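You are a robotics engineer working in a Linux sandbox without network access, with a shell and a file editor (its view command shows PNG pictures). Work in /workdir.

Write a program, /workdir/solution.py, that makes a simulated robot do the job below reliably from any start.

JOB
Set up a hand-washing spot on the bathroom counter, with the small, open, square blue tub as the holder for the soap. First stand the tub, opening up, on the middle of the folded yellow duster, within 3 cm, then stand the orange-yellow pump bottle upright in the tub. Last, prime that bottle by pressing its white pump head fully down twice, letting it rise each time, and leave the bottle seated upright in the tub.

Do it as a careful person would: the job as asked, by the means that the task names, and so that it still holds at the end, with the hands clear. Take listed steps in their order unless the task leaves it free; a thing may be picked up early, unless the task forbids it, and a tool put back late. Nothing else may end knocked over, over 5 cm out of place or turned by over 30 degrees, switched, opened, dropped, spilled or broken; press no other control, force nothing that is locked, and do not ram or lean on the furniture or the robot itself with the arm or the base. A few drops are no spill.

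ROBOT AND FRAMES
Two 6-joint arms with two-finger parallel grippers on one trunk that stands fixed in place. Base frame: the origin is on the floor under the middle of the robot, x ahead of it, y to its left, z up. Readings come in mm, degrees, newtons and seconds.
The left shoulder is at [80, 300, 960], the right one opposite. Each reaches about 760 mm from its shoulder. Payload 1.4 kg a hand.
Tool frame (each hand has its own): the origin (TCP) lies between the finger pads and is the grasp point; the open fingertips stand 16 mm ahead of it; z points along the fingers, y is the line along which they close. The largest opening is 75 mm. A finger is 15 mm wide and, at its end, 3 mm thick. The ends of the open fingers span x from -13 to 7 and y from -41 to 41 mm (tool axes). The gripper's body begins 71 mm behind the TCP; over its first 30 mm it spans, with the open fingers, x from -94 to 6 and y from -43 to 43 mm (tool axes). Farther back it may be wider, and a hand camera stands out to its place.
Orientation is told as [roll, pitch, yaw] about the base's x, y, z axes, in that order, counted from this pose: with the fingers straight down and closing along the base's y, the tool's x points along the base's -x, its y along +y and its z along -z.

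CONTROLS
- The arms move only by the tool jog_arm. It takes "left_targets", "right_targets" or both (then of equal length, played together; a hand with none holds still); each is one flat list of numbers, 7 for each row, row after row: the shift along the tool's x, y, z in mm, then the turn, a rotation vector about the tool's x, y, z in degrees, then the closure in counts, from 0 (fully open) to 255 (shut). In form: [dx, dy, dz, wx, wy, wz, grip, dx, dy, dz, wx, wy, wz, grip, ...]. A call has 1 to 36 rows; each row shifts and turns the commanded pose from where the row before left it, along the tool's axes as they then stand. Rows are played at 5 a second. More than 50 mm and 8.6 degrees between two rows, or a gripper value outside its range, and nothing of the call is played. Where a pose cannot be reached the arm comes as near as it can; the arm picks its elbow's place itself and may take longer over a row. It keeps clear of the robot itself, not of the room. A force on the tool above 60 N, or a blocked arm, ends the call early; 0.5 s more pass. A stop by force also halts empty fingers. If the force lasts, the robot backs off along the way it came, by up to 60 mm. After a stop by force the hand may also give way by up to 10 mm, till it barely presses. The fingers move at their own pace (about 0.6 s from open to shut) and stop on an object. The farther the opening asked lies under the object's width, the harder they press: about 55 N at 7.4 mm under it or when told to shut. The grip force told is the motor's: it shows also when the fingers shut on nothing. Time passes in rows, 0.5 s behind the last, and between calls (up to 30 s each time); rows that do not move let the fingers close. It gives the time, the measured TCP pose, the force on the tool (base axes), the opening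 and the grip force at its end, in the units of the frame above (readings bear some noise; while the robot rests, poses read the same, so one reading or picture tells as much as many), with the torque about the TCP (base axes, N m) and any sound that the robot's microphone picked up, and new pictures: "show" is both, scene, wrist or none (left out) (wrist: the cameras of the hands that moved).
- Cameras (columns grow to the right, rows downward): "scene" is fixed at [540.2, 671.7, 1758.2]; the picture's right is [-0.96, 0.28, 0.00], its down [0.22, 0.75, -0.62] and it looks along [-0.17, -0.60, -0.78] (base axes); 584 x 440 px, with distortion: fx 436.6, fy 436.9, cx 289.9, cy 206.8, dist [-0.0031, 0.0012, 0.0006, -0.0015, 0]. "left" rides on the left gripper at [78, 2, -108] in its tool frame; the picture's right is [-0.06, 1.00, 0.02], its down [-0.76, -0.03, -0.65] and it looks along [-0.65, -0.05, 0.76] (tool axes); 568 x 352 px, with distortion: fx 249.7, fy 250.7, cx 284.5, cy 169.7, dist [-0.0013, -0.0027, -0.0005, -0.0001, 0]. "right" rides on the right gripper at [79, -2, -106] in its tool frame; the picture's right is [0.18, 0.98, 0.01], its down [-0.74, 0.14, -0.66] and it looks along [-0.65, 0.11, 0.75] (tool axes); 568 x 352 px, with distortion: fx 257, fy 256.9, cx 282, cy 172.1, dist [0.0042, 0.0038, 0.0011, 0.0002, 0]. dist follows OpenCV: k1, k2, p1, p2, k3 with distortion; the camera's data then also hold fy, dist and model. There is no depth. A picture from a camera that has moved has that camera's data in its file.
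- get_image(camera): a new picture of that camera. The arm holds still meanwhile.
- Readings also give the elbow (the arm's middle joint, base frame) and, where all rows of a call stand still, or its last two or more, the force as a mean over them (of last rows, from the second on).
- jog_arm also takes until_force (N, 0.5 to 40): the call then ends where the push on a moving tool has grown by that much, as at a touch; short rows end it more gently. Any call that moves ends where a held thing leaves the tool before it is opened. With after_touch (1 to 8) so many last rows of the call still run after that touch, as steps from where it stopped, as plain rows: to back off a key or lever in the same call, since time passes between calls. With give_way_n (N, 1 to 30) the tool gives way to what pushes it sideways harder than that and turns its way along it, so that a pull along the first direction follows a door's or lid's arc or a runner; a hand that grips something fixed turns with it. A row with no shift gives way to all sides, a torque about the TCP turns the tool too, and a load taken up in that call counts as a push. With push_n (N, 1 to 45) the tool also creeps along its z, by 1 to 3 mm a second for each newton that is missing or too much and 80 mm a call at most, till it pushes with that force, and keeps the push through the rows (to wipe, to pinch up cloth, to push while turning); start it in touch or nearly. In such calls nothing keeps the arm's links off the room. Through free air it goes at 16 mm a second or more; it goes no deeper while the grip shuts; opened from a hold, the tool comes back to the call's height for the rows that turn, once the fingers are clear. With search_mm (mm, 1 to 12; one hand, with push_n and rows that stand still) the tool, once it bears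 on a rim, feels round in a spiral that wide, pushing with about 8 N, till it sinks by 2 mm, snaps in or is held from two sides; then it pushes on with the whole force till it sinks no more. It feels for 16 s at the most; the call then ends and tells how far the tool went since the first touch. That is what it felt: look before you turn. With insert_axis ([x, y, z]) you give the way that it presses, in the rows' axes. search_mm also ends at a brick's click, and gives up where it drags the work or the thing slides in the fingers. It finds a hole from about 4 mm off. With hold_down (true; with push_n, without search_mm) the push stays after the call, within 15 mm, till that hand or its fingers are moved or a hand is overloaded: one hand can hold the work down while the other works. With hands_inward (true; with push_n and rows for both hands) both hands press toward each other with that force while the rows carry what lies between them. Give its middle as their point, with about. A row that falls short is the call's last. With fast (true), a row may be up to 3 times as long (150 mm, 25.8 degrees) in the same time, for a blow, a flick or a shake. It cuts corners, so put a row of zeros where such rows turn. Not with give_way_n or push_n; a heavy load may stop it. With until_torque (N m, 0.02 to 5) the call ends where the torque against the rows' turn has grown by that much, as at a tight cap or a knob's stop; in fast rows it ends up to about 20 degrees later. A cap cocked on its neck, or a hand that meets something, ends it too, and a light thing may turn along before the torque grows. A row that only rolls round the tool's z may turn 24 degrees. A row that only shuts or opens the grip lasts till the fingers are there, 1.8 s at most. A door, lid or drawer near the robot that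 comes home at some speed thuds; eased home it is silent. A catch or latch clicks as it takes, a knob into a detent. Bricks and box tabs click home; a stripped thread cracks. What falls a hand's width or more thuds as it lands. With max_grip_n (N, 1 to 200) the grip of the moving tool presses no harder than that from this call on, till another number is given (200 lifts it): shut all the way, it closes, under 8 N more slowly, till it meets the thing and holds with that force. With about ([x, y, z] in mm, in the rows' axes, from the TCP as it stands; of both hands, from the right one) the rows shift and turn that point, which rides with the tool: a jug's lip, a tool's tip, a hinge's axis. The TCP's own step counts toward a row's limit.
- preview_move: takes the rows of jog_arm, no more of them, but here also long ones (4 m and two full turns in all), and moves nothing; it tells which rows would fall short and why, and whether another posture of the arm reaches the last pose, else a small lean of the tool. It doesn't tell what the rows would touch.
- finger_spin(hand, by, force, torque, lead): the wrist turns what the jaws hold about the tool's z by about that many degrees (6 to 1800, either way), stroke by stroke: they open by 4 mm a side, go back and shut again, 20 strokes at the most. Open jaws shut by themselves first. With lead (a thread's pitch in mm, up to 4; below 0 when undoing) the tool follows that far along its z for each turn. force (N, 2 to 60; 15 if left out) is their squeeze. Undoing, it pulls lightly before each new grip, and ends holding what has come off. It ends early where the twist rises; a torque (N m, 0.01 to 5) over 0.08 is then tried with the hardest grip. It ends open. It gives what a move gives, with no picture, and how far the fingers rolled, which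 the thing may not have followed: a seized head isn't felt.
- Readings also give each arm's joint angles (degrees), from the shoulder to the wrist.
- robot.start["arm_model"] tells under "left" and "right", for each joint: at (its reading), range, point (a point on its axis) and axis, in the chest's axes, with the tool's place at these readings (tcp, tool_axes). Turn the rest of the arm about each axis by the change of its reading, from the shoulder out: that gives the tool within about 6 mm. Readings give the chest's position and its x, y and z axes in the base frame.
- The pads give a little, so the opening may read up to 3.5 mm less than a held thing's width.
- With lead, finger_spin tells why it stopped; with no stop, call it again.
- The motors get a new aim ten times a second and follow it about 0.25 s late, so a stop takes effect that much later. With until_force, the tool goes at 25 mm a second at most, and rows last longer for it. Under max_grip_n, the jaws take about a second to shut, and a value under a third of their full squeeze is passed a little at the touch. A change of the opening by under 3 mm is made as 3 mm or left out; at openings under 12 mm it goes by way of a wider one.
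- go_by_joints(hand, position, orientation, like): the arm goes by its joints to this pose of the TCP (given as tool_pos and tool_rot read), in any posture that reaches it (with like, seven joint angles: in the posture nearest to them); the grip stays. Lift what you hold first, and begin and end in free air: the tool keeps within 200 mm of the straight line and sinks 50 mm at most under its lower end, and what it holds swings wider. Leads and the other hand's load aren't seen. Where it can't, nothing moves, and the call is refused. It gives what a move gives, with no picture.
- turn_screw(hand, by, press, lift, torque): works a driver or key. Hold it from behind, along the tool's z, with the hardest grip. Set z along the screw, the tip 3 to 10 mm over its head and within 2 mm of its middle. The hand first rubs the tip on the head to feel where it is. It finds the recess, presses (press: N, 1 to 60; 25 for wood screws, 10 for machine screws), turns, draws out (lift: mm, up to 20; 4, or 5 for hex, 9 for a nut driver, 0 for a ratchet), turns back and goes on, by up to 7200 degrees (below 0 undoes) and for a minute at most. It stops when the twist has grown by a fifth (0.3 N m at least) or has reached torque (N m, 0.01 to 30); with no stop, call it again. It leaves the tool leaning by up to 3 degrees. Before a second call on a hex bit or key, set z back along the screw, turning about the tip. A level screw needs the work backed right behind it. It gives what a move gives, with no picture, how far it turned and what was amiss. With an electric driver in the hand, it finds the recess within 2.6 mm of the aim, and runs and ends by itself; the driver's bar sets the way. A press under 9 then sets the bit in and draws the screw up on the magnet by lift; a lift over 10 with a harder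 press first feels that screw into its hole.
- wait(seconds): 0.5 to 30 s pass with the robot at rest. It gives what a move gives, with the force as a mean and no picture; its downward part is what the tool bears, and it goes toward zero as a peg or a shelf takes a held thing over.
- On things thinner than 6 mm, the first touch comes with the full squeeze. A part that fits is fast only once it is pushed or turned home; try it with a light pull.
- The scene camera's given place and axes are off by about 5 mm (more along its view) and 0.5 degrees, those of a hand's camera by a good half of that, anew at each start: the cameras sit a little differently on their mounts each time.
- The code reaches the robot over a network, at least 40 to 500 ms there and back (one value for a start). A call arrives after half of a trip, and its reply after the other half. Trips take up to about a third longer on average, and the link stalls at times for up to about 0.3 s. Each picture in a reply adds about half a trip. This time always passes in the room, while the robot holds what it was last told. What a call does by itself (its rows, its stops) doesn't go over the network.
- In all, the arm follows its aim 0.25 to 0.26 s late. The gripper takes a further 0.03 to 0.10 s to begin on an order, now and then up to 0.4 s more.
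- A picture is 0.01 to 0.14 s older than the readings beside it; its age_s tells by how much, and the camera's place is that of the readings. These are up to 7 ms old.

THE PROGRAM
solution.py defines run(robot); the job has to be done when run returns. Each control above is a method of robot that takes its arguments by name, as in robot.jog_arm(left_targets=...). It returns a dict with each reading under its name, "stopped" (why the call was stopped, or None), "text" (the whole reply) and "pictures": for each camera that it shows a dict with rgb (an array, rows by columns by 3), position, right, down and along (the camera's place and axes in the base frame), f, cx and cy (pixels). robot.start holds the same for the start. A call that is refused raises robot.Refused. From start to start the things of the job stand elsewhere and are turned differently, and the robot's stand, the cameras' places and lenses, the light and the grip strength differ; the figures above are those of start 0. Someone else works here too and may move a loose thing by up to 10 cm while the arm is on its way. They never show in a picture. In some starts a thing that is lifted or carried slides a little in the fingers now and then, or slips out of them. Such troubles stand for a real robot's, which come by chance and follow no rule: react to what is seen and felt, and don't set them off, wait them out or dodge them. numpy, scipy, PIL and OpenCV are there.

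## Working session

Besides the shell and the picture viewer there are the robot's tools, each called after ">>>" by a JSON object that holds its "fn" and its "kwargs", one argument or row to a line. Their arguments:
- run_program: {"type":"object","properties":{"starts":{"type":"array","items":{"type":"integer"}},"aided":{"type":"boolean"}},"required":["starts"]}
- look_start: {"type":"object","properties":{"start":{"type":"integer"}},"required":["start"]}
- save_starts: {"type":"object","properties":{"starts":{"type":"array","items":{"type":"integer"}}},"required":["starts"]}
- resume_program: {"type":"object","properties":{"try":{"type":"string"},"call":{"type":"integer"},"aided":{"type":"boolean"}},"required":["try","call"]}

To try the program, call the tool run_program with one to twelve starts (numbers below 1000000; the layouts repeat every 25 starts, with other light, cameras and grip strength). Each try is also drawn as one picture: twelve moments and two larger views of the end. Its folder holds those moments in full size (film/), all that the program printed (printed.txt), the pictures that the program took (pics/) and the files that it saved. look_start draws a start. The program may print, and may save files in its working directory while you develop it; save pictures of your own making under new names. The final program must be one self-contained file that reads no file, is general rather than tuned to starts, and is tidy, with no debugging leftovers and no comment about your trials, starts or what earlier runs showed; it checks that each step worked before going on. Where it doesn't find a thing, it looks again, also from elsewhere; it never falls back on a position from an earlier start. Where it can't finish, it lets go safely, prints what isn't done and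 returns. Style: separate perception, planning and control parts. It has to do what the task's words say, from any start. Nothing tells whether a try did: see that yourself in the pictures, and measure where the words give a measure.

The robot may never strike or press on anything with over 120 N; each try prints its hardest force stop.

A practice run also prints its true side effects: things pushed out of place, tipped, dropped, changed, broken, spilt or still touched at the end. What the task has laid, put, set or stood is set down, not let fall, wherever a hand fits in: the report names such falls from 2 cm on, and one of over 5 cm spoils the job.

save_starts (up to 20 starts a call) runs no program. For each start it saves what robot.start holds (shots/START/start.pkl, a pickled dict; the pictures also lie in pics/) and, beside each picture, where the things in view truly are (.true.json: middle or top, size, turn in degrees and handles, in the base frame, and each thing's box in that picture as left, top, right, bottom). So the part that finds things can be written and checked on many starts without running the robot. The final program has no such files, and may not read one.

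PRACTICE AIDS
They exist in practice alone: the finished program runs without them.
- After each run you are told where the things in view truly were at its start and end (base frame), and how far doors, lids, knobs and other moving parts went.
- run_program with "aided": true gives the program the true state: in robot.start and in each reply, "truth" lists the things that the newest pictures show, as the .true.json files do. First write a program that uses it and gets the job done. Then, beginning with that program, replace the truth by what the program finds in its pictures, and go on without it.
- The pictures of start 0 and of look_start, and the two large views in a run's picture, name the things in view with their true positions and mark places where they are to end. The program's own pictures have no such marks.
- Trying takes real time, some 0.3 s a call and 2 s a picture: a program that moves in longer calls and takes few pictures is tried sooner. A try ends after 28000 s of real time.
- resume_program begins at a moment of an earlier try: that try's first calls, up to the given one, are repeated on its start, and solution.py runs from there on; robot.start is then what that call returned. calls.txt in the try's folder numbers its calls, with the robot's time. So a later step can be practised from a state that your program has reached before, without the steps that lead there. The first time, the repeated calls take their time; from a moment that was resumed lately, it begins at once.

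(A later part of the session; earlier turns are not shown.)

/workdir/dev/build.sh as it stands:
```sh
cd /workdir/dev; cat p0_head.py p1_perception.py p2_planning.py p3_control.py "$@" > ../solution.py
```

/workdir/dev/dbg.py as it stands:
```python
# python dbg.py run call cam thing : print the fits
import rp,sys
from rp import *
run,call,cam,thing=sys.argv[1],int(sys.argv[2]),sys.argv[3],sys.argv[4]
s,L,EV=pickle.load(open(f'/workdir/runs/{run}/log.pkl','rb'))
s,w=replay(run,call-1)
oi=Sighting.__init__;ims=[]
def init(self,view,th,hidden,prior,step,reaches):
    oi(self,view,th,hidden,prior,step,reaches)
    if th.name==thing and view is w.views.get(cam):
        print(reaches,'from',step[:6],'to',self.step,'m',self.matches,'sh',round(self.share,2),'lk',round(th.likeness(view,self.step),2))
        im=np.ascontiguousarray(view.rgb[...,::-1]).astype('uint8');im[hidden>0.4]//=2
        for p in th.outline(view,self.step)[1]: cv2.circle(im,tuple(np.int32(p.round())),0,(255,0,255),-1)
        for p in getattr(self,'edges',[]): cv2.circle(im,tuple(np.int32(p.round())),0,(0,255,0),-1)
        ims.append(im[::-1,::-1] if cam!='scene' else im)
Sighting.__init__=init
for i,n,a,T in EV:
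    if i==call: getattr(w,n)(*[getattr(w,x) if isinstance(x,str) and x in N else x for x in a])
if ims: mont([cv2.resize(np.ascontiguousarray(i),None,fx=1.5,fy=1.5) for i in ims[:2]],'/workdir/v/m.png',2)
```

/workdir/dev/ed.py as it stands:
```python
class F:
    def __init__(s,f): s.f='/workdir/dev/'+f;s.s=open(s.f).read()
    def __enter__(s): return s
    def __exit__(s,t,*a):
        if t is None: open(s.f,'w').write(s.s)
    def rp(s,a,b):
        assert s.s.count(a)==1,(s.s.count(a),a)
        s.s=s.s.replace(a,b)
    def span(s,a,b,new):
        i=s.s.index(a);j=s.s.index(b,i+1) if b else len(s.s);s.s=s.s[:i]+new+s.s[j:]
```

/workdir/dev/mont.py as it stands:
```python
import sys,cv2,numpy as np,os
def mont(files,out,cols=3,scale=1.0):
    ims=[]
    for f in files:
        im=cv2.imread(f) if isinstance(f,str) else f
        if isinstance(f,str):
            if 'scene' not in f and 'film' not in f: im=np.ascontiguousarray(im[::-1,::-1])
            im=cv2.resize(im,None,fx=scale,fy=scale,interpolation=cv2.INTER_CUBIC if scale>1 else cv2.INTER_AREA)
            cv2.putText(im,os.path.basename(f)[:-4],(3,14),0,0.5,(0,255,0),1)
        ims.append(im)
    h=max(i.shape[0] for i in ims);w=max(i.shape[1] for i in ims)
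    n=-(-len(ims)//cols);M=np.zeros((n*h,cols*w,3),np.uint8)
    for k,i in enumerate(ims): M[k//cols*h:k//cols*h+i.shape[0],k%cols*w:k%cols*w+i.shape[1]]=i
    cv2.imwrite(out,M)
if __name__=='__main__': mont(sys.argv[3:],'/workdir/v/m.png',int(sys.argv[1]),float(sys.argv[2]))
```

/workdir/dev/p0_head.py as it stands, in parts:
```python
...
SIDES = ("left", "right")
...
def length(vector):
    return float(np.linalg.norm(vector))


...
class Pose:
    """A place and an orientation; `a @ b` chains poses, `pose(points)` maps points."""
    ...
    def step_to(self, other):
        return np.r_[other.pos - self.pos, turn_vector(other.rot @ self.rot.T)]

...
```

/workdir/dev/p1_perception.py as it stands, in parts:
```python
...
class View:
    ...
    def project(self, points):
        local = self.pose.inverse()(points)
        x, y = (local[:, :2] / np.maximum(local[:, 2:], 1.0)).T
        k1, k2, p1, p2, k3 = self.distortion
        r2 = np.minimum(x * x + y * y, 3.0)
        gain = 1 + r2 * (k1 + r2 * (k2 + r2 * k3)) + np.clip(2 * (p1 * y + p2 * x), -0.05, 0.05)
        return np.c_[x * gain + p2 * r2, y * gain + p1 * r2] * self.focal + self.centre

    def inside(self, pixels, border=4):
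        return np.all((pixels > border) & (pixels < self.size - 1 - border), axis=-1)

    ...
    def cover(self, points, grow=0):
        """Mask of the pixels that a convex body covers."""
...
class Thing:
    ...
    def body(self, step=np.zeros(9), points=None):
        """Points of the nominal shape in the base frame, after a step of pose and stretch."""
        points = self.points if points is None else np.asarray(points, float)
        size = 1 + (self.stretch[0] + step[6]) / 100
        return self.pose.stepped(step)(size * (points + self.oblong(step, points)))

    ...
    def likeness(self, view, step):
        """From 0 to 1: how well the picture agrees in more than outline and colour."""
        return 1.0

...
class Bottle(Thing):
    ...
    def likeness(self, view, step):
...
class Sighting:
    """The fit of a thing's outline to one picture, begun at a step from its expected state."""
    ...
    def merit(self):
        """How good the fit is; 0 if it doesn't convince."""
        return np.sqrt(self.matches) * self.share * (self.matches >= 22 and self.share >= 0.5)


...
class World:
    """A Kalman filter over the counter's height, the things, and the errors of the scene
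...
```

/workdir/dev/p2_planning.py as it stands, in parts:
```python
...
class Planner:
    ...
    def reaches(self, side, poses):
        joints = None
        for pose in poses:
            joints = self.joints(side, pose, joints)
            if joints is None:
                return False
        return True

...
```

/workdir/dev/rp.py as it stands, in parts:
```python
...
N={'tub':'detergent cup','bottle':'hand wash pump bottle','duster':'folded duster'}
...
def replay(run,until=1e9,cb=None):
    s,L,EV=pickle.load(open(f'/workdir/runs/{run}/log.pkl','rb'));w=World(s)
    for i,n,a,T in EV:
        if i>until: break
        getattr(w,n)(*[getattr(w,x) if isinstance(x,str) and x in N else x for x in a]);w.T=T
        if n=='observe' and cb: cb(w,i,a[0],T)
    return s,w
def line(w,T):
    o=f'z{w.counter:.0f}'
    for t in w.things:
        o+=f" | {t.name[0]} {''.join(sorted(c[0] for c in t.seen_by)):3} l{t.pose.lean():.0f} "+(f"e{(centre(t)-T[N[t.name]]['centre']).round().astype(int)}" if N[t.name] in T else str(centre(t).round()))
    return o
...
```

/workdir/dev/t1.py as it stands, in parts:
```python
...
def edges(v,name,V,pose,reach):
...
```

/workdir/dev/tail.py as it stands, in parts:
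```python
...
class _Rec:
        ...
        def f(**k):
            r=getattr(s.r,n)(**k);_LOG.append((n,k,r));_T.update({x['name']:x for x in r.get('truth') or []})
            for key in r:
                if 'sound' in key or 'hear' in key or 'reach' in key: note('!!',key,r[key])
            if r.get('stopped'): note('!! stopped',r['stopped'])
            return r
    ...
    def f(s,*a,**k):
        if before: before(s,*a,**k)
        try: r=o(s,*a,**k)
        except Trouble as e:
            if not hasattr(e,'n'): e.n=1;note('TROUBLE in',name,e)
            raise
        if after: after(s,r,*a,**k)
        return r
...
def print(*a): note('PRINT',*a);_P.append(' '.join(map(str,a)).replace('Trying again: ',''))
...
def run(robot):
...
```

View /workdir/v/m.png

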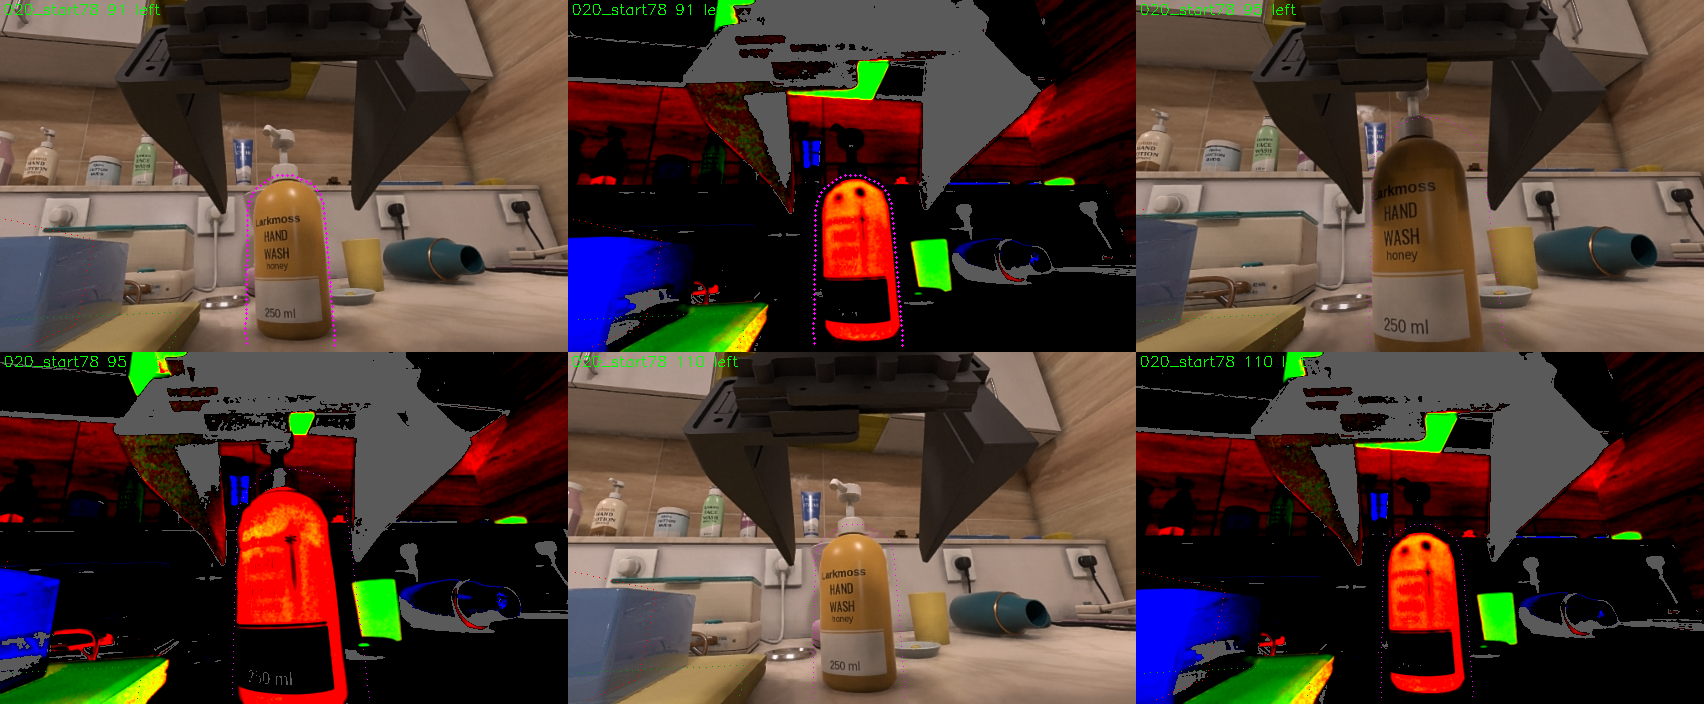

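```bash
cd /workdir/dev; cat > t33.py <<'E'
from rp import *
lo,hi=int(sys.argv[2]),int(sys.argv[3]);side=sys.argv[4]
def cb(w,i,p,T):
    if i>=lo: print(i,line(w,T),'err',Pose().step_to(w.error[side]),'sd',np.sqrt(np.diag(w.covariance)[w.index[side]]),'st',w.bottle.stretch)
s,w=replay(sys.argv[1],hi,cb);print(w.mount_errors)
E
python t33.py 020_start78 60 112 left; python dbg.py 020_start78 87 left bottle; python dbg.py 020_start78 91 left bottle;python dbg.py 020_start78 106 left bottle; python rp.py 020_start78:84l,87lL,106l
```

```text
61 z877 | d s   l0 e[0 2 1] | t ls  l0 e[-5 -2  1] | b s   l0 e[-1  3  1] err [8.3 3.6 1.8 0.8 3.3 3.7] sd [4.2 4.2 5.1 0.7 0.6 0.7] st [ 1.2 -5.5  8. ]
65 z877 | d s   l0 e[0 2 1] | t ls  l0 e[-5 -2  1] | b s   l0 e[-1  3  0] err [9.  3.1 1.9 0.9 3.2 3.8] sd [4.2 4.4 5.3 0.8 0.7 0.8] st [ 1.3 -5.5  8. ]
69 z877 | d lrs l0 e[-1  2  1] | t lrs l1 e[-1  5  3] | b lrs l0 e[-1  2  0] err [4.1 5.  2.7 0.6 2.9 4.5] sd [4.2 3.6 4.4 0.5 0.5 0.4] st [ 1.2 -5.6  7.9]
80 z878 | d ls  l0 e[-1  1  1] | t ls  l1 e[0 3 1] | b ls  l0 e[-1  2  1] err [4.5 8.6 2.3 0.2 2.6 4. ] sd [4.4 3.7 4.5 0.5 0.5 0.4] st [ 1.1 -5.7  7.8]
84 z878 | d lrs l0 e[1 2 1] | t lrs l1 e[1 5 2] | b lrs l0 e[0 3 1] err [-0.4  3.6  5.1  2.6  1.2  2.6] sd [4.8 4.7 5.5 0.6 0.6 0.4] st [ 1.2 -5.7  7.9]
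87 z873 | d s   l0 e[-1  1 -3] | t ls  l1 e[-1  4 -2] | b ls  l0 e[-1  1 -3] err [-0.3  7.5 33.   3.8  0.2  4.8] sd [5.2 4.7 4.6 1.3 1.2 0.7] st [ 1.1 -5.7  7.9]
91 z874 | d s   l0 e[-1  1 -2] | t s   l1 e[-1  4 -1] | b ls  l0 e[-1  2 -3] err [ 2.1  7.8 25.8  4.5 -0.4  5. ] sd [5.1 4.1 4.6 1.2 1.3 0.8] st [ 1.  -5.4  8. ]
95 z874 | d s   l0 e[-1  1 -2] | t s   l1 e[-1  4 -1] | b s   l0 e[-1  2 -2] err [ 1.8  7.8 25.9  4.5 -0.4  5. ] sd [6.  5.1 5.5 1.4 1.4 1. ] st [ 1.  -5.4  8. ]
98 z875 | d rs  l0 e[-1  1 -2] | t rs  l1 e[-1  4 -1] | b rs  l1 e[-1  2 -3] err [ 1.6  7.7 25.9  4.4 -0.3  5.1] sd [6.  5.1 5.5 1.4 1.4 1. ] st [ 0.9 -5.4  8.1]
103 z873 | d lrs l0 e[-1  1 -3] | t lrs l1 e[-1  4 -2] | b lrs l1 e[-2  2 -4] err [ 3.1  5.5 16.7  3.1  0.5  3.3] sd [4.8 5.  5.9 0.6 0.7 0.5] st [ 0.9 -5.4  8.1]
106 z872 | d s   l0 e[-2  0 -4] | t ls  l1 e[-1  3 -3] | b ls  l1 e[-2  1 -6] err [ 1.8  8.2 34.6  3.8 -0.3  5.4] sd [5.2 4.8 4.6 1.3 1.3 0.8] st [ 0.9 -5.3  8.2]
110 z872 | d s   l0 e[-2  0 -4] | t s   l1 e[-1  3 -3] | b s   l1 e[-2  1 -5] err [ 1.7  8.1 34.7  3.8 -0.3  5.5] sd [5.8 5.4 5.2 1.4 1.4 0.9] st [ 0.9 -5.4  8.2]
{'left': [array([ 2.4, -0.8,  0.3]), array([ 2.6, -1.2,  0.4]), array([ 2.4, -0.8,  0.2]), array([ 2.4, -0.8,  0.2]), array([ 2.4, -0.8,  0.3])], 'right': [array([ 6.4, -1.3, -2.9]), array([ 6.8, -1.4, -3.8]), array([ 6.6, -2. , -3. ]), array([ 6.1, -2. , -2.6]), array([ 6.1, -2. , -2.5])]}
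(30, 20, 12, 8, 5, 3, 3) from [0. 0. 0. 0. 0. 0.] to [-24.2 -13.2   0.4  -0.2   1.4   0.7  -0.4  -0.1   0.2] m 37 sh 0.6 lk 0.31
(5, 3, 3) from [0. 0. 0. 0. 0. 0.] to [0. 0. 0. 0. 0. 0. 0. 0. 0.] m 0 sh 0.0 lk 0.19
(30, 20, 12, 8, 5, 3, 3) from [0. 0. 0. 0. 0. 0.] to [ 7.2  0.4 -0.2  0.1  0.9  0.7 -2.5  1.4 -0.4] m 36 sh 0.55 lk 0.47
(5, 3, 3) from [0. 0. 0. 0. 0. 0.] to [ 7.3  0.4 -0.2  0.5  0.5  0.6 -2.3  1.4 -0.4] m 14 sh 0.22 lk 0.43
(30, 20, 12, 8, 5, 3, 3) from [-0.  -0.6 -1.9  0.   0.1 -0. ] to [31.7 -7.5  5.9 -1.4 -0.7  0.2 -1.3  0.5 -0.1] m 84 sh 0.91 lk 0.28
(30, 20, 12, 8, 5, 3, 3) from [0. 0. 0. 0. 0. 0.] to [-15.9  -9.    0.   -0.6   1.3   0.7  -0.5   0.    0.1] m 37 sh 0.58 lk 0.34
(5, 3, 3) from [0. 0. 0. 0. 0. 0.] to [0. 0. 0. 0. 0. 0. 0. 0. 0.] m 0 sh 0.0 lk 0.18
020_start78 84 z878 | d lrs l0 e[1 2 1] | t lrs l1 e[1 5 2] | b lrs l0 e[0 3 1]
020_start78 87 z873 | d s   l0 e[-1  1 -3] | t ls  l1 e[-1  4 -2] | b ls  l0 e[-1  1 -3]
020_start78 106 z872 | d s   l0 e[-2  0 -4] | t ls  l1 e[-1  3 -3] | b ls  l1 e[-2  1 -6]
```

View /workdir/v/m.png

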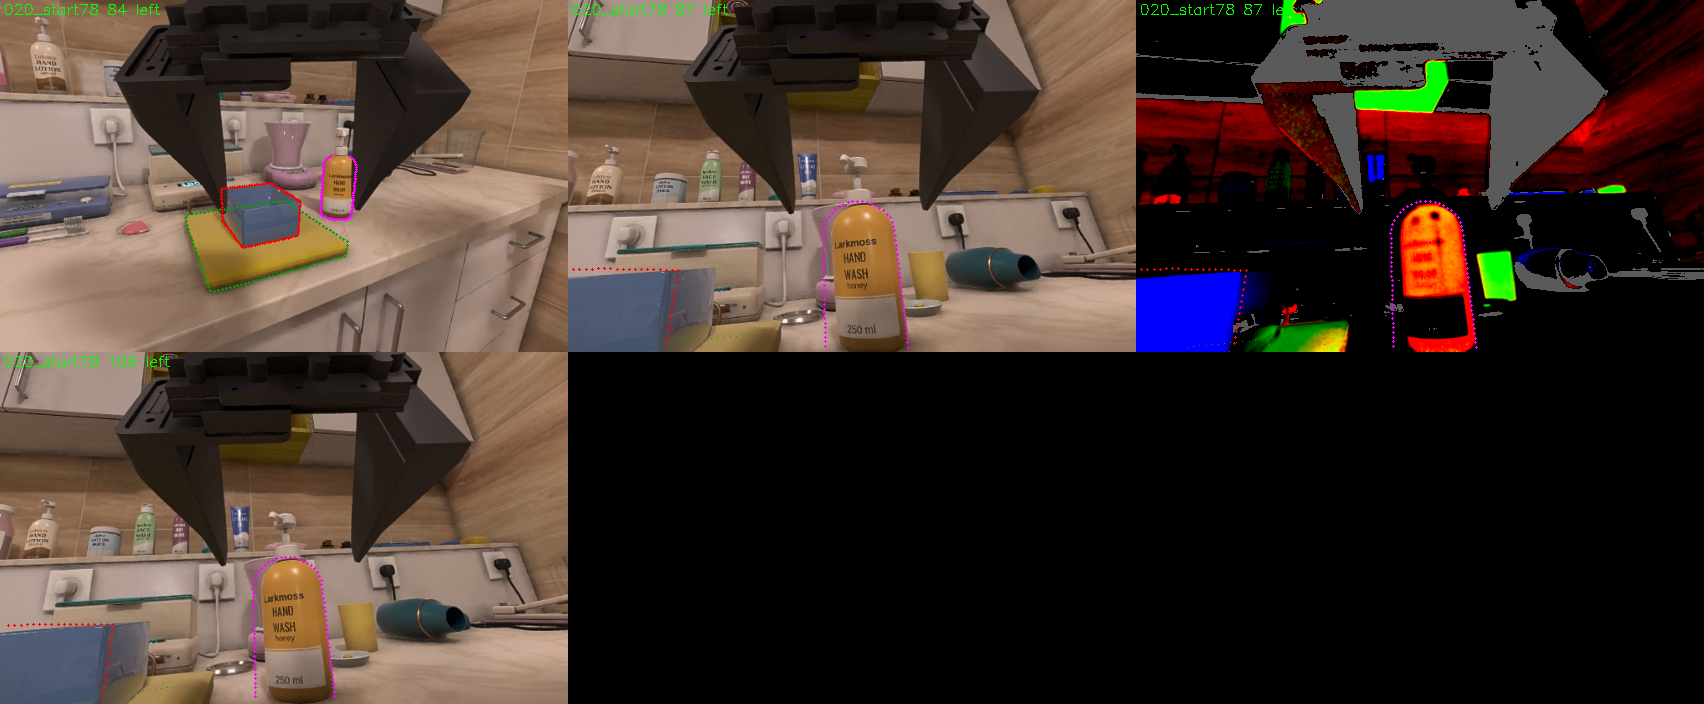

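```bash
cd /workdir/dev; cat t25.py; sed -i 's/for i,n,a,T in EV:\n//' rp.py; time OMP_NUM_THREADS=1 python t25.py 017 018 020 2>&1 | tail -12
```

```text
# aggregated replay metrics
from rp import *
import glob
from multiprocessing import Pool
ol=World.loosen;LO=[]
def lo(w,n,sp):
    if sp[0] in(60,10,10.5): LO.append(n[0])
    ol(w,n,sp)
World.loosen=lo
def one(run):
    M={k:[] for k in('t-d','heldt','heldtlean','b-t','blean','abs','unseen')};LO.clear()
    def cb(w,i,p,T):
        if i<4 or 'scene' not in p or T[N['bottle']]['tilt']>20: return
        E={t.name:centre(t)-T[N[t.name]]['centre'] for t in w.things}
        a=lambda k,v:M[k].append((v,f'{run[1:3]}_{run[9:]}:{i}'))
        for t in w.things:
            if t.seen_by: a('abs',length(E[t.name]))
        if length(level(w.tub.pose.pos-w.duster.pose.pos))<70:
            a('heldt' if w.tub.holder else 't-d',length(level(E['tub']-E['duster'])));a('unseen',float(not w.tub.seen_by))
            if w.tub.holder: a('heldtlean',abs(w.tub.pose.lean()-T[N['tub']]['tilt']))
            if length(level(w.bottle.pose.pos-w.tub.pose.pos))<40: a('b-t',length(level(E['bottle']-E['tub'])))
        if w.bottle.holder: a('blean',abs(w.bottle.pose.lean()-T[N['bottle']]['tilt']))
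    s,w=replay(run,84 if run=='017_start38' else 1e9,cb=cb)
    return M,LO[3:]
runs=[d.split('/')[-1] for pat in sys.argv[1:] for d in sorted(glob.glob(f'/workdir/runs/{pat}*'))]
cv2.setNumThreads(1)
with Pool(2) as p: R=p.map(one,runs,1)
for k in R[0][0]:
    a=sorted(sum((r[0][k] for r in R),[]))[::-1];print(f'{k:10} mean {np.mean([x[0] for x in a]):.2f}',' '.join(f'{v:.0f}@{n}' for v,n in a[:4]))
L=sum((r[1] for r in R),[]);print({k:L.count(k) for k in sorted(set(L))})
The above exception was the direct cause of the following exception:

Traceback (most recent call last):
  File "/workdir/dev/t25.py", line 27, in <module>
    with Pool(2) as p: R=p.map(one,runs,1)
                         ~~~~~^^^^^^^^^^^^
KeyError: <rp.Bottle object at 0x7f9c9d58ef90>
real	1m18.648s
user	2m23.461s
sys	0m1.728s
```

```bash
cd /workdir/dev; sed -i "s/if isinstance(x,str) and x in N else x/if isinstance(x,str) and x in N and n!='loosen' else x/" rp.py dbg.py; python - <<'E'
from ed import F
with F('t25.py') as f:
    f.rp("'abs','unseen')","'abs','unseen','hand','nseen')")
    f.rp("        if w.bottle.holder: a(","""        for sd in SIDES:
            if sd in p: a('hand',length(w.error[sd].pos));a('nseen',sum(sd in t.seen_by for t in w.things))
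        if w.bottle.holder: a(""")
    f.rp("a[:4]","a[:6]")
E
time OMP_NUM_THREADS=1 python t25.py 017 018 020 2>&1 | tail -12; python - <<'E'
from ed import F
with F('p1_perception.py') as f:
    f.rp('''        """How many pixels of the thing's colour lie where it is expected."""
        return (self.cover(thing.body()) * self.colour[thing.name]).sum() if thing.found else 0''','''        """How large and how whole the thing shows where it is expected."""
        whole = self.inside(self.project(thing.body())).mean()
        return thing.found * whole ** 3 * (self.cover(thing.body()) * self.colour[thing.name]).sum()''')
    f.rp("length(found.step[:3]) < 25","length(found.step[:3]) < 40")
E
OMP_NUM_THREADS=1 python t25.py 017 018 020 2>&1 | tail -12
```

```text
t-d        mean 2.26 9@17_61:269 8@17_61:225 8@17_61:221 8@18_60:225 7@17_37:213 7@17_52:198
heldt      mean 2.31 6@18_60:69 4@17_33:35 4@18_60:64 4@17_50:67 4@17_50:62 4@17_38:39
heldtlean  mean 0.66 2@18_38:29 2@18_38:24 2@17_38:29 2@20_59:61 2@17_51:74 1@17_38:34
b-t        mean 2.23 9@17_37:213 8@18_60:225 7@17_52:198 6@17_61:269 6@20_75:122 6@17_61:225
blean      mean 0.61 6@17_38:71 2@18_57:62 2@20_78:167 1@20_59:100 1@20_75:126 1@20_77:155
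abs        mean 7.05 28@18_53:8 19@20_75:68 19@20_75:64 19@20_75:72 19@20_75:59 19@20_75:34
unseen     mean 0.04 1@20_59:96 1@20_59:92 1@20_59:88 1@18_62:120 1@18_61:93 1@18_60:96
hand       mean 10.88 36@20_78:124 36@20_78:127 36@20_78:120 36@20_78:110 36@20_78:113 36@20_78:106
nseen      mean 2.14 3@20_78:98 3@20_78:84 3@20_78:84 3@20_78:80 3@20_78:69 3@20_78:69
{'b': 1, 'l': 2, 'r': 2, 't': 12}
t-d        mean 2.37 17@18_62:120 17@18_62:115 16@18_62:112 8@18_60:225 8@17_61:225 7@17_61:221
heldt      mean 2.34 6@18_60:69 4@17_33:35 4@17_50:67 4@20_59:66 4@18_60:64 4@17_52:74
heldtlean  mean 0.65 2@18_38:29 2@20_59:61 2@18_38:24 2@17_38:29 2@17_51:74 1@17_38:34
b-t        mean 2.34 8@18_60:225 8@17_37:213 8@17_38:83 7@17_52:198 7@17_38:75 6@17_61:221
blean      mean 0.60 3@18_56:62 2@20_77:123 2@17_38:71 1@20_75:126 1@17_33:64 1@20_59:100
abs        mean 7.13 34@17_38:71 28@18_53:8 19@20_75:64 19@20_75:68 19@20_75:59 19@20_75:72
unseen     mean 0.04 1@20_59:92 1@20_59:88 1@18_62:120 1@18_62:115 1@18_61:93 1@18_60:96
hand       mean 10.42 29@18_55:17 29@18_55:22 28@20_75:68 27@20_75:64 27@18_55:13 27@20_75:72
nseen      mean 2.16 3@20_78:98 3@20_78:84 3@20_78:84 3@20_78:80 3@20_78:69 3@20_78:69
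{'b': 3, 'l': 3, 'r': 2, 't': 14}
real	1m19.343s
user	2m26.528s
sys	0m2.731s
```

```bash
cd /workdir/dev; sed -i 's/length(found.step\[:3\]) < 40/length(found.step[:3]) < 25/' p1_perception.py; python t33.py 018_start62 100 125 left | cut -c1-170; python t33.py 020_start75 0 72 left | cut -c1-170;  python t33.py 018_start55 0 25 left | cut -c1-170; python rp.py 018_start62:112slr,120slr
```

```text
101 z881 | d ls  l0 e[ 2 -5  3] | t ls  l1 e[ 2 -6  4] | b ls  l0 e[ 2 -7  1] err [-3.4 -1.2 -0.1  0.4  0.8  1.1] sd [4.3 4.  4.5 0.5 0.5 0.4] st [1.7 0.8 6.5]
105 z881 | d lrs l0 e[ 3 -5  3] | t lrs l2 e[ 2 -6  4] | b lrs l0 e[ 2 -7  1] err [-5.3 -3.  -1.1  0.7  0.5  0.4] sd [5.  4.9 6.  0.5 0.5 0.4] st [1.7 0.8 6.4]
108 z881 | d s   l0 e[ 2 -5  3] | t s   l2 e[ 2 -6  4] | b ls  l0 e[ 2 -7  1] err [-3.1 -1.8  5.3  0.7  0.2  0.6] sd [5.6 4.8 5.4 1.5 1.4 0.9] st [1.8 0.8 6.3]
112 z881 | d s   l0 e[ 2 -5  3] | t s   l3 e[-13  -1   4] | b ls  l0 e[ 2 -8  1] err [-2.7 -5.7  4.8  0.5  0.1  0.4] sd [5.1 4.  4.5 1.4 1.3 0.8] st [1.8 0.7 6.3]
115 z881 | d s   l0 e[ 3 -5  3] | t     l3 e[-13  -1   4] | b ls  l0 e[ 2 -7  1] err [-4.5 -6.3  3.8  0.1 -0.2  0.4] sd [4.8 3.5 4.  1.4 1.  0.7] st [1.9 0.7 6.2]
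120 z881 | d s   l0 e[ 3 -5  3] | t     l2 e[-13  -1   4] | b ls  l0 e[ 2 -6  5] err [-5.3 -5.2  2.4  0.1  0.   0.4] sd [5.  3.9 3.7 1.4 1.  0.8] st [1.9 0.1 5.5]
124 z881 | d rs  l0 e[ 2 -5  3] | t rs  l3 e[ 3 -8  4] | b lrs l1 e[ 1 -2  2] err [-3.4 -3.   0.8  0.3  0.4  0.5] sd [4.9 4.1 3.8 1.8 1.1 1.2] st [1.7 1.5 6.7]
{'left': [array([ 4.9,  1.1, -1.9]), array([ 5. ,  1. , -1.7]), array([ 4.9,  0.9, -2.3]), array([ 5.2,  1. , -1.7]), array([ 4.9,  1. , -2. ])], 'right': [array([-2.5, -
0 z869 | d s   l0 [469. 324. 879.] | t s   l0 [ 458. -255.  897.] | b s   l0 [524.  42. 938.] err [0. 0. 0. 0. 0. 0.] sd [6. 6. 6. 3. 3. 3.] st [ 1.2 -3.2 -8.7]
5 z880 | d ls  l0 e[-10  14   2] | t lrs l0 e[-6  6  2] | b rs  l0 e[-5  5  2] err [ 1.3  0.5 -1.8  3.5  1.3  0.9] sd [6.4 6.5 6.3 0.5 0.7 0.3] st [ 0.9 -4.5 -8.5]
8 z880 | d s   l0 e[-10  14   1] | t rs  l0 e[-6  7  1] | b rs  l0 e[-5  6  2] err [ 1.3  1.1 -1.2  3.5  1.3  0.9] sd [6.3 6.3 6.2 0.5 0.7 0.3] st [ 1.2 -4.5 -9. ]
13 z879 | d s   l0 e[-10  15   1] | t rs  l0 e[-12   4   1] | b rs  l0 e[-5  6  1] err [ 1.6  1.5 -1.3  3.5  1.3  0.9] sd [6.2 6.2 6.2 0.4 0.7 0.3] st [ 1.1 -4.2 -9.6]
18 z880 | d ls  l0 e[-10  14   1] | t lrs l0 e[-11   4   2] | b rs  l0 e[-4  6  2] err [ 1.1  1.5 -2.6  3.5  1.4  1. ] sd [5.9 5.9 5.7 0.3 0.5 0.2] st [ 1.2 -4.4 -9.6]
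21 z880 | d s   l0 e[-11  14   1] | t rs  l0 e[-11   4   1] | b rs  l0 e[-5  6  1] err [ 1.7  1.8 -2.3  3.6  1.4  1. ] sd [5.9 5.9 5.7 0.3 0.5 0.2] st [ 1.3 -4.3 -9.9]
25 z880 | d s   l0 e[-11  15   1] | t rs  l0 e[-12   4   1] | b rs  l0 e[-5  6  1] err [ 2.1  1.9 -2.2  3.6  1.4  1. ] sd [5.8 5.9 5.7 0.3 0.5 0.2] st [  1.4  -4.4 -10. ]
29 z880 | d s   l0 e[-11  15   1] | t rs  l0 e[-12   5   1] | b rs  l0 e[-5  6  1] err [ 2.   1.8 -2.2  3.6  1.4  1. ] sd [5.8 5.8 5.7 0.3 0.5 0.2] st [  1.4  -4.4 -10. ]
34 z880 | d s   l0 e[-11  15   1] | t rs  l2 e[-10   2   0] | b rs  l0 e[-5  6  2] err [ 1.9  1.9 -2.4  3.6  1.4  1. ] sd [5.8 5.8 5.7 0.3 0.5 0.2] st [  1.5  -4.4 -10.1]
38 z880 | d ls  l0 e[-11  13   1] | t lrs l1 e[-6  7  2] | b rs  l0 e[-5  6  1] err [ 2.1  0.3 -2.5  3.5  1.3  1. ] sd [5.6 5.6 5.4 0.3 0.5 0.2] st [  1.4  -4.4 -10. ]
42 z879 | d ls  l0 e[-11  13   1] | t lrs l1 e[-6  7  2] | b rs  l0 e[-5  6  1] err [ 2.3 -0.6 -2.2  3.4  1.3  1. ] sd [5.6 5.5 5.3 0.3 0.4 0.2] st [ 1.3 -4.4 -9.9]
52 z880 | d s   l0 e[-11  12   2] | t rs  l0 e[-7  8  2] | b rs  l0 e[-6  6  2] err [ 1.9 -1.1 -1.9  3.4  1.2  1. ] sd [5.5 5.5 5.3 0.3 0.4 0.2] st [ 1.2 -4.4 -9.9]
56 z880 | d ls  l0 e[-11  12   2] | t lrs l0 e[-7  8  2] | b rs  l0 e[-6  6  2] err [ 1.8 -1.7 -1.5  3.4  1.2  1. ] sd [5.5 5.4 5.2 0.3 0.4 0.2] st [ 1.2 -4.5 -9.9]
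59 z880 | d s   l0 e[-14  13   2] | t ls  l0 e[-10   9   2] | b s   l0 e[-8  6  1] err [24.   8.9  2.   2.3  4.2  3. ] sd [5.5 4.6 5.5 1.  1.  0.8] st [  1.4  -4.6 -10. ]
64 z880 | d s   l0 e[-14  13   2] | t ls  l0 e[-10   8   2] | b s   l0 e[-8  6  2] err [24.9 11.6 -1.3  2.1  5.   3.1] sd [5.1 4.3 4.9 0.8 0.7 0.7] st [  1.5  -4.7 -10. ]
68 z880 | d s   l0 e[-14  13   2] | t ls  l0 e[-10   9   2] | b s   l0 e[-8  6  2] err [25.3 11.7 -1.7  1.6  5.4  3. ] sd [5.1 4.2 4.6 0.7 0.6 0.7] st [  1.5  -4.7 -10.1]
72 z880 | d s   l0 e[-14  13   2] | t ls  l1 e[-11   8   2] | b s   l0 e[-8  6  2] err [24.8 10.  -0.6  1.6  5.5  3.1] sd [5.5 4.2 4.4 0.7 0.7 0.8] st [  1.5  -4.8 -10.1]
{'left': [array([ 3.3, -1.8,  1.6]), array([ 3.1, -2.6,  1.9]), array([ 3.1, -2.6,  1.9]), array([ 3.3, -2.6,  1.9]), array([ 3.2, -2.6,  1.9])], 'right': [array([0.6, 3.
0 z873 | d s   l0 [438. 274. 883.] | t s   l0 [ 472. -182.  901.] | b s   l0 [506.  21. 941.] err [0. 0. 0. 0. 0. 0.] sd [6. 6. 6. 3. 3. 3.] st [0.3 0.1 4.5]
5 z875 | d ls  l0 e[ 6  5 -4] | t lrs l0 e[ 4  4 -4] | b lrs l0 e[ 4  3 -4] err [-1.3 -3.9 -0.5  1.7 -1.5 -2.9] sd [6.6 6.4 6.6 0.5 0.7 0.3] st [ 0.5 -1.1  6.8]
8 z873 | d s   l0 e[ 2  8 -5] | t ls  l0 e[ 1  4 -5] | b ls  l0 e[ 1  5 -5] err [19.3 12.8  7.2  0.3  3.6 -0.8] sd [6.1 5.4 5.4 0.9 0.7 0.7] st [ 0.4 -1.7  6.8]
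13 z873 | d s   l0 e[ 2  8 -5] | t ls  l0 e[ 1  4 -5] | b s   l0 e[ 1  5 -5] err [20.3 16.3  7.8  0.5  4.1 -0.5] sd [6.  5.2 5.6 0.8 0.6 0.6] st [ 0.4 -2.1  6.1]
17 z873 | d s   l0 e[ 2  8 -6] | t ls  l0 e[ 1  5 -5] | b s   l0 e[ 1  6 -5] err [21.5 17.6  9.3  0.6  3.8 -0.7] sd [6.1 5.1 5.4 0.7 0.6 0.6] st [ 0.3 -2.1  5.9]
22 z873 | d s   l0 e[ 2  8 -6] | t ls  l1 e[ 0  4 -5] | b s   l0 e[ 1  6 -6] err [21.5 15.9 10.1  0.8  3.8 -0.7] sd [6.2 5.  5.3 0.7 0.7 0.7] st [ 0.3 -2.1  5.6]
{'left': [array([ 9.2, -1.1, -5.6]), array([5.3, 0.9, 1. ])], 'right': [array([ 3.9, -5. , -3. ]), array([ 3.6, -4.9, -3.2])]}
018_start62 112 z881 | d s   l0 e[ 2 -5  3] | t s   l3 e[-13  -1   4] | b ls  l0 e[ 2 -8  1]
018_start62 120 z881 | d s   l0 e[ 3 -5  3] | t     l2 e[-13  -1   4] | b ls  l0 e[ 2 -6  5]
```

View /workdir/v/m.png

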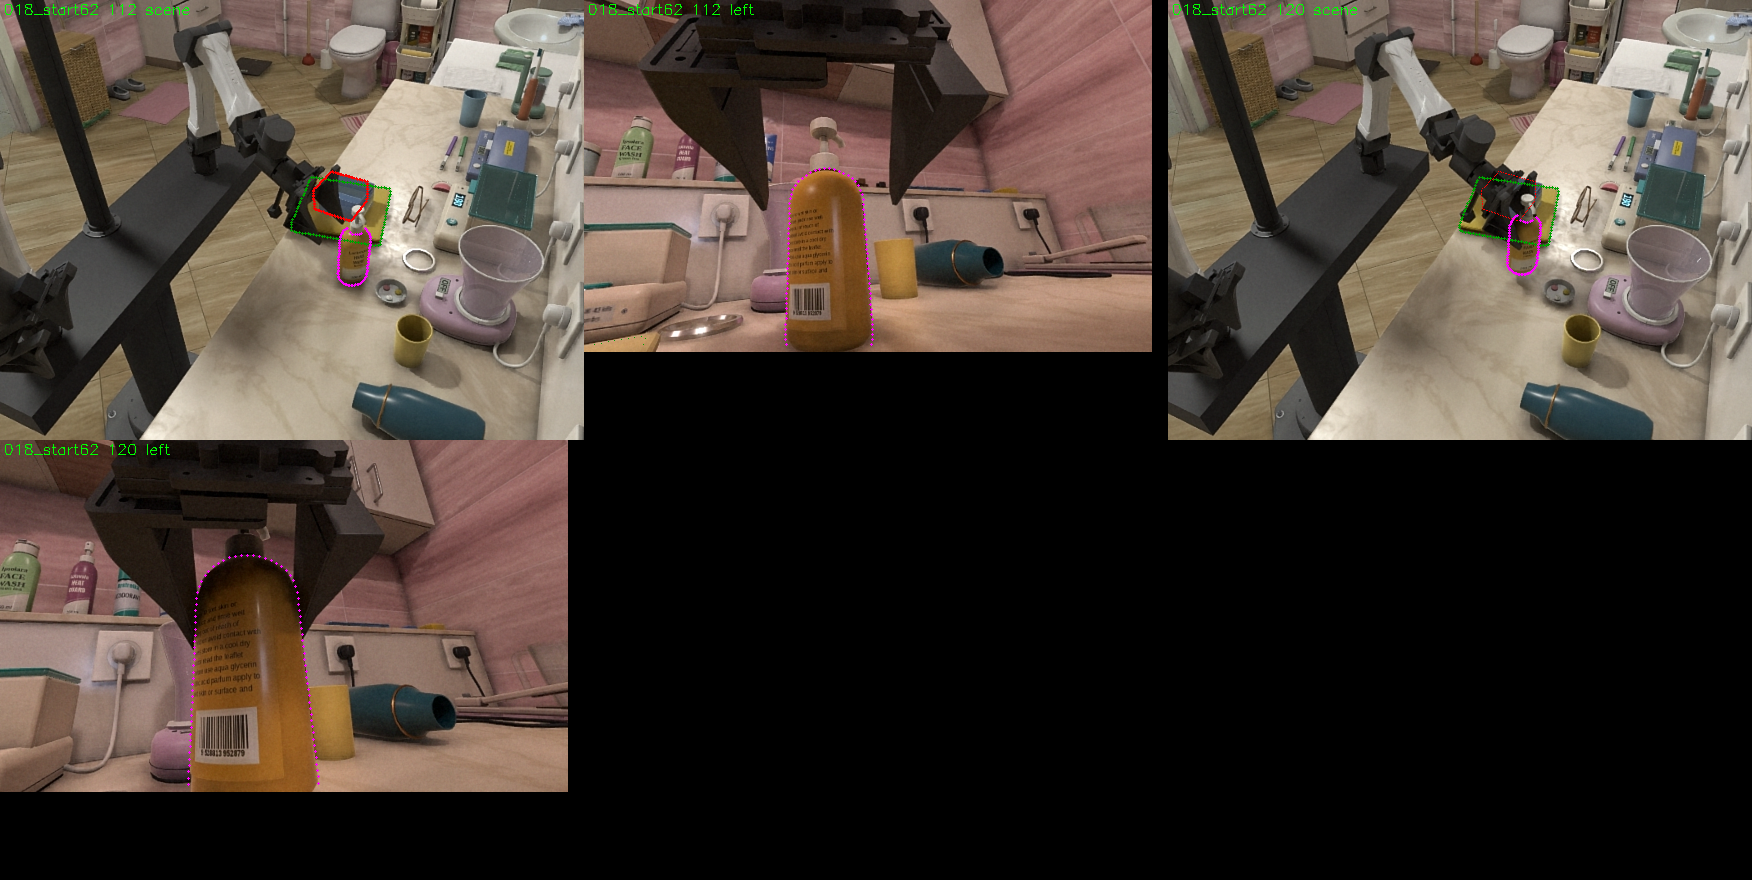

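```bash
cd /workdir/dev; grep -n -A36 "^class Sighting" p1_perception.py | tail -22; python - <<'E'
from ed import F
with F('p1_perception.py') as f:
    f.rp("        self.matches = int((np.abs(miss) < 1.5).sum())\n","        self.matches = int((np.abs(miss) < 1.5).sum())\n        self.wholeness = self.matches / len(spots)\n")
E
cat > t34.py <<'E'
from rp import *
import glob,inspect
from multiprocessing import Pool
ol=World.loosen;LO=[]
def lo(w,n,sp):
    fr=inspect.currentframe().f_back
    if fr.f_code.co_name=='locate':
        L=fr.f_locals;b=L['best'];LO.append(f"{n} by {L['camera']}/{L['thing'].name} held={bool(L['thing'].holder)} m{b.matches} sh{b.share:.2f} wh{b.wholeness:.2f} step{b.step[:6].round()}")
    ol(w,n,sp)
World.loosen=lo
def one(run):
    out=[];LO.clear();last={}
    def cb(w,i,p,T):
        for x in LO:
            k=x.split('/')[1].split()[0]
            mv=length(np.array(T[N[k]]['centre'])-last[k]) if k in last else -1
            if i>0: out.append(f'{run[1:3]}_{run[9:]}:{i} {x} truly {mv:.0f}')
        LO.clear()
        for k in N:
            if N[k] in T: last[k]=np.array(T[N[k]]['centre'])
    s,w=replay(run,84 if run=='017_start38' else 1e9,cb=cb)
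    return out
runs=[d.split('/')[-1] for pat in sys.argv[1:] for d in sorted(glob.glob(f'/workdir/runs/{pat}*'))]
cv2.setNumThreads(1)
with Pool(2) as p: print('\n'.join(sum(p.map(one,runs,1),[])))
E
OMP_NUM_THREADS=1 python t34.py 016 017 018 020
```

```text
302-            miss = ((edges - pixels) * normals).sum(1)[good]
303-            slopes = np.einsum("kij,ij->ik", thing.pixel_slopes(view, self.step, spots[good]), normals[good])
304-            blur = max(0.8, reach / 4)
305-            weights = 0.25 / blur ** 2 / (1 + (miss / blur) ** 2)
306-            self.information = slopes.T * weights @ slopes
307-            self.pull = self.information @ self.step + slopes.T * weights @ miss
308-            self.step = np.linalg.solve(self.information + prior, self.pull)
309-        in_sight = good | (plain & (sample(hidden, pixels[:, None] + beside).max(1) < 0.4))
310-        self.edges = edges[good]
311-        self.matches = int((np.abs(miss) < 1.5).sum())
312-        area = view.cover(thing.body(self.step)) * (hidden < 0.4)
313-        filled = (area * (view.colour[thing.name] > 0.3)).sum() / (area.sum() + 1)
314-        self.share = min(self.matches / in_sight.sum(), 1.6 * filled)
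315-
316-    def merit(self):
317-        """How good the fit is; 0 if it doesn't convince."""
318-        return np.sqrt(self.matches) * self.share * (self.matches >= 22 and self.share >= 0.5)
319-
320-
321-class Worktop:
322-    """The counter's front edge, and a height map of whatever else stands on the counter."""
323-
16_29:146 right by right/tub held=False m47 sh0.64 wh0.47 step[-1.  2. -7.  0.  0.  0.] truly 0
16_30:85 left by left/duster held=False m71 sh0.89 wh0.71 step[ -8.  14. -32.   3.   3.  -2.] truly 0
16_30:201 right by right/tub held=False m54 sh0.76 wh0.59 step[-2.  4. -5.  0.  1. -0.] truly 0
16_31:8 tub by scene/tub held=False m89 sh0.89 wh0.89 step[ 14. -64.  -1.   0.  -0.  -1.] truly 66
16_35:8 tub by scene/tub held=False m56 sh0.89 wh0.56 step[ 2. 60. -0.  0.  0.  0.] truly 67
16_35:32 bottle by left/bottle held=False m45 sh0.87 wh0.51 step[-8. -4.  0.  0. -0.  0.] truly 0
17_33:50 right by right/tub held=False m65 sh0.66 wh0.65 step[ 9.  2.  2.  1. -1. -1.] truly 0
17_37:8 tub by scene/tub held=False m60 sh0.92 wh0.92 step[ -7. -63.  -0.   0.   0.   2.] truly 68
17_37:12 tub by scene/tub held=False m53 sh0.87 wh0.87 step[-1. -9. -0.  0.  0. -0.] truly 0
17_38:75 bottle by right/bottle held=True m39 sh0.61 wh0.39 step[22. -2. -1. -2. 12. -0.] truly 151
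17_38:79 bottle by left/bottle held=True m68 sh0.97 wh0.68 step[-10.  -4.  -3.   5.  -7.  -0.] truly 41
17_50:83 left by left/duster held=False m63 sh0.81 wh0.63 step[ -6.  33. -22.   6.   2.  -1.] truly 0
17_50:125 left by left/duster held=False m66 sh0.84 wh0.66 step[ -9.  27. -23.   5.   3.  -1.] truly 0
17_50:129 left by left/duster held=False m53 sh0.91 wh0.73 step[ 14. -22.  14.  -3.  -4.   1.] truly 0
17_50:179 right by right/tub held=False m45 sh0.66 wh0.45 step[-2. -2. -6. -0.  0.  0.] truly 0
17_51:12 tub by scene/tub held=False m65 sh0.89 wh0.65 step[-48. -63.   0.  -0.   0.  -0.] truly 79
18_53:8 tub by scene/tub held=False m78 sh0.96 wh0.78 step[-16. -56.  -0.  -0.  -0.   1.] truly 84
18_53:12 tub by scene/tub held=False m94 sh0.94 wh0.94 step[ -9. -24.   0.  -0.  -0.  -2.] truly 0
18_57:8 tub by scene/tub held=False m47 sh0.94 wh0.47 step[-31. -53.  -0.   0.  -0.   1.] truly 62
18_59:8 tub by scene/tub held=False m44 sh0.94 wh0.44 step[25. 69.  0. -0. -0.  1.] truly 84
18_62:15 tub by scene/tub held=False m68 sh0.68 wh0.68 step[60.  7. -1.  0.  0. -0.] truly 62
18_62:112 tub by scene/tub held=False m22 sh0.55 wh0.22 step[-15.   5.  -0.  -0.   0.  -0.] truly 0
18_62:124 tub by scene/tub held=False m69 sh0.99 wh0.69 step[16. -7.  0.  0. -0.  1.] truly 0
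20_75:13 tub by scene/tub held=False m56 sh0.93 wh0.56 step[-31. -79.  -0.  -0.   0.  -0.] truly 80
20_76:8 tub by scene/tub held=False m98 sh0.98 wh0.98 step[-3. 90.  0. -0.  0.  1.] truly 92
20_78:8 tub by scene/tub held=False m93 sh0.93 wh0.93 step[49. 27. -0.  0.  0.  1.] truly 66
20_78:12 tub by scene/tub held=False m90 sh0.90 wh0.90 step[ 8.  6.  0. -0.  0.  0.] truly 0
```

```bash
cd /workdir/dev; cat > e15.py <<'E'
from ed import F
with F('p1_perception.py') as f:
    f.rp("        self.wholeness = self.matches / len(spots)\n","")
    f.rp("        self.edges = edges[good]\n","")
    f.rp('''    """The fit of a thing's outline to one picture, begun at a step from its expected state."""
''','''    """The fit of a thing's outline to one picture, begun at a step from its expected state."""

    ENOUGH, ENOUGH_TO_SURPRISE = 22, 40  # matching points of the outline
''')
    f.rp("self.matches >= 22 and","self.matches >= self.ENOUGH and")
    f.rp("                elif found.matches >= 40 and (likeness := thing.likeness(view, found.step)) > 0.4:\n                    fits.append((likeness * found.merit(), found))",
         "                elif found.matches >= Sighting.ENOUGH_TO_SURPRISE:\n                    likeness = thing.likeness(view, found.step)\n                    fits.append((likeness * (likeness > 0.4) * found.merit(), found))")
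    f.rp("            if settled:\n","            if settled or best.matches < Sighting.ENOUGH_TO_SURPRISE:\n")
with F('p2_planning.py') as f:
    f.rp("if price < least and clear and self.reaches(side, poses):","if price < least and clear and self.reaches(side, poses[2:] or [goal]):")
E
python e15.py; sh build.sh tail.py
```

```text
(no output)
```

>>> {"fn": "resume_program", "kwargs": {
  "try": "018_start59",
  "call": 74,
  "aided": true
}}

```text
start 59: the program ran to its end; ended at 240 s after 139 calls; force stops 0; side effects: none; picture: runs/021_start59/film.png
truly, at the start (base frame, mm): detergent cup middle [550.0, -159.0, 915.0], turned -120.0 degrees; folded duster middle [472.0, 324.0, 897.0]; hand wash pump bottle middle [536.0, 66.0, 955.0], turned -124.0 degrees; washer cup top [550.0, -159.0, 891.0], turned -120.0 degrees; hand wash pump bottle pump middle [531.0, 69.0, 1051.0], slid to -0.0 (shut 0.0, open 12.0); spectacles middle [648.0, 320.0, 908.0], turned -86.0 degrees; silver bangle middle [656.0, 177.0, 891.0], turned 9.0 degrees; pill dish middle [623.0, 52.0, 893.0], turned -36.0 degrees; dental retainer middle [648.0, 466.0, 892.0], turned 4.0 degrees; ultrasonic cleaner start button middle [708.0, 279.0, 934.0], slid to -0.0 (shut 0.0, open 3.0); counter top right drawer middle [655.0, -481.0, 718.0], slid to 0.0 (shut 0.0, open 391.0); counter left door middle [420.0, 284.0, 475.0], turned to 0.0 degrees (shut 0.0, open 105.0)
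truly, at the end (base frame, mm): detergent cup middle [470.0, 327.0, 927.0], turned -88.0 degrees; folded duster middle [472.0, 324.0, 896.0]; hand wash pump bottle middle [470.0, 323.0, 971.0], turned -89.0 degrees; washer cup top [470.0, 327.0, 903.0], turned -88.0 degrees; hand wash pump bottle pump middle [464.0, 323.0, 1067.0], slid to -0.0 (shut 0.0, open 12.0); spectacles middle [648.0, 320.0, 908.0], turned -86.0 degrees; dental retainer middle [648.0, 466.0, 892.0], turned 4.0 degrees; toothbrush middle [619.0, 629.0, 895.0], turned -88.0 degrees
truly, parts that move: hand wash pump bottle pump slides from 0 (shut) to 12 (open) mm: -0 at the start, -0 to 12 on the way, -0 at the end; ultrasonic cleaner start button slides from 0 (shut) to 3 (open) mm: -0 at the start, -0 to -0 on the way, -0 at the end; counter top right drawer slides from 0 (shut) to 391 (open) mm: 0 at the start, 0 to 0 on the way, 0 at the end; counter left door turns from 0 (shut) to 105 (open) degrees: 0 at the start, 0 to 0 on the way, 0 at the end; facial steamer switch slides from 0 (shut) to 12 (open) mm: 0 at the start, 0 to 0 on the way, 0 at the end; ultrasonic cleaner lid turns from 0 (shut) to 98 (open) degrees: -0 at the start, -0 to -0 on the way, -0 at the end; steriliser lid turns from 0 (shut) to 100 (open) degrees: -0 at the start, -0 to -0 on the way, -0 at the end; ultraviolet steriliser start button slides from 0 (shut) to 3 (open) mm: -0 at the start, -0 to -0 on the way, -0 at the end
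Done. x1
```

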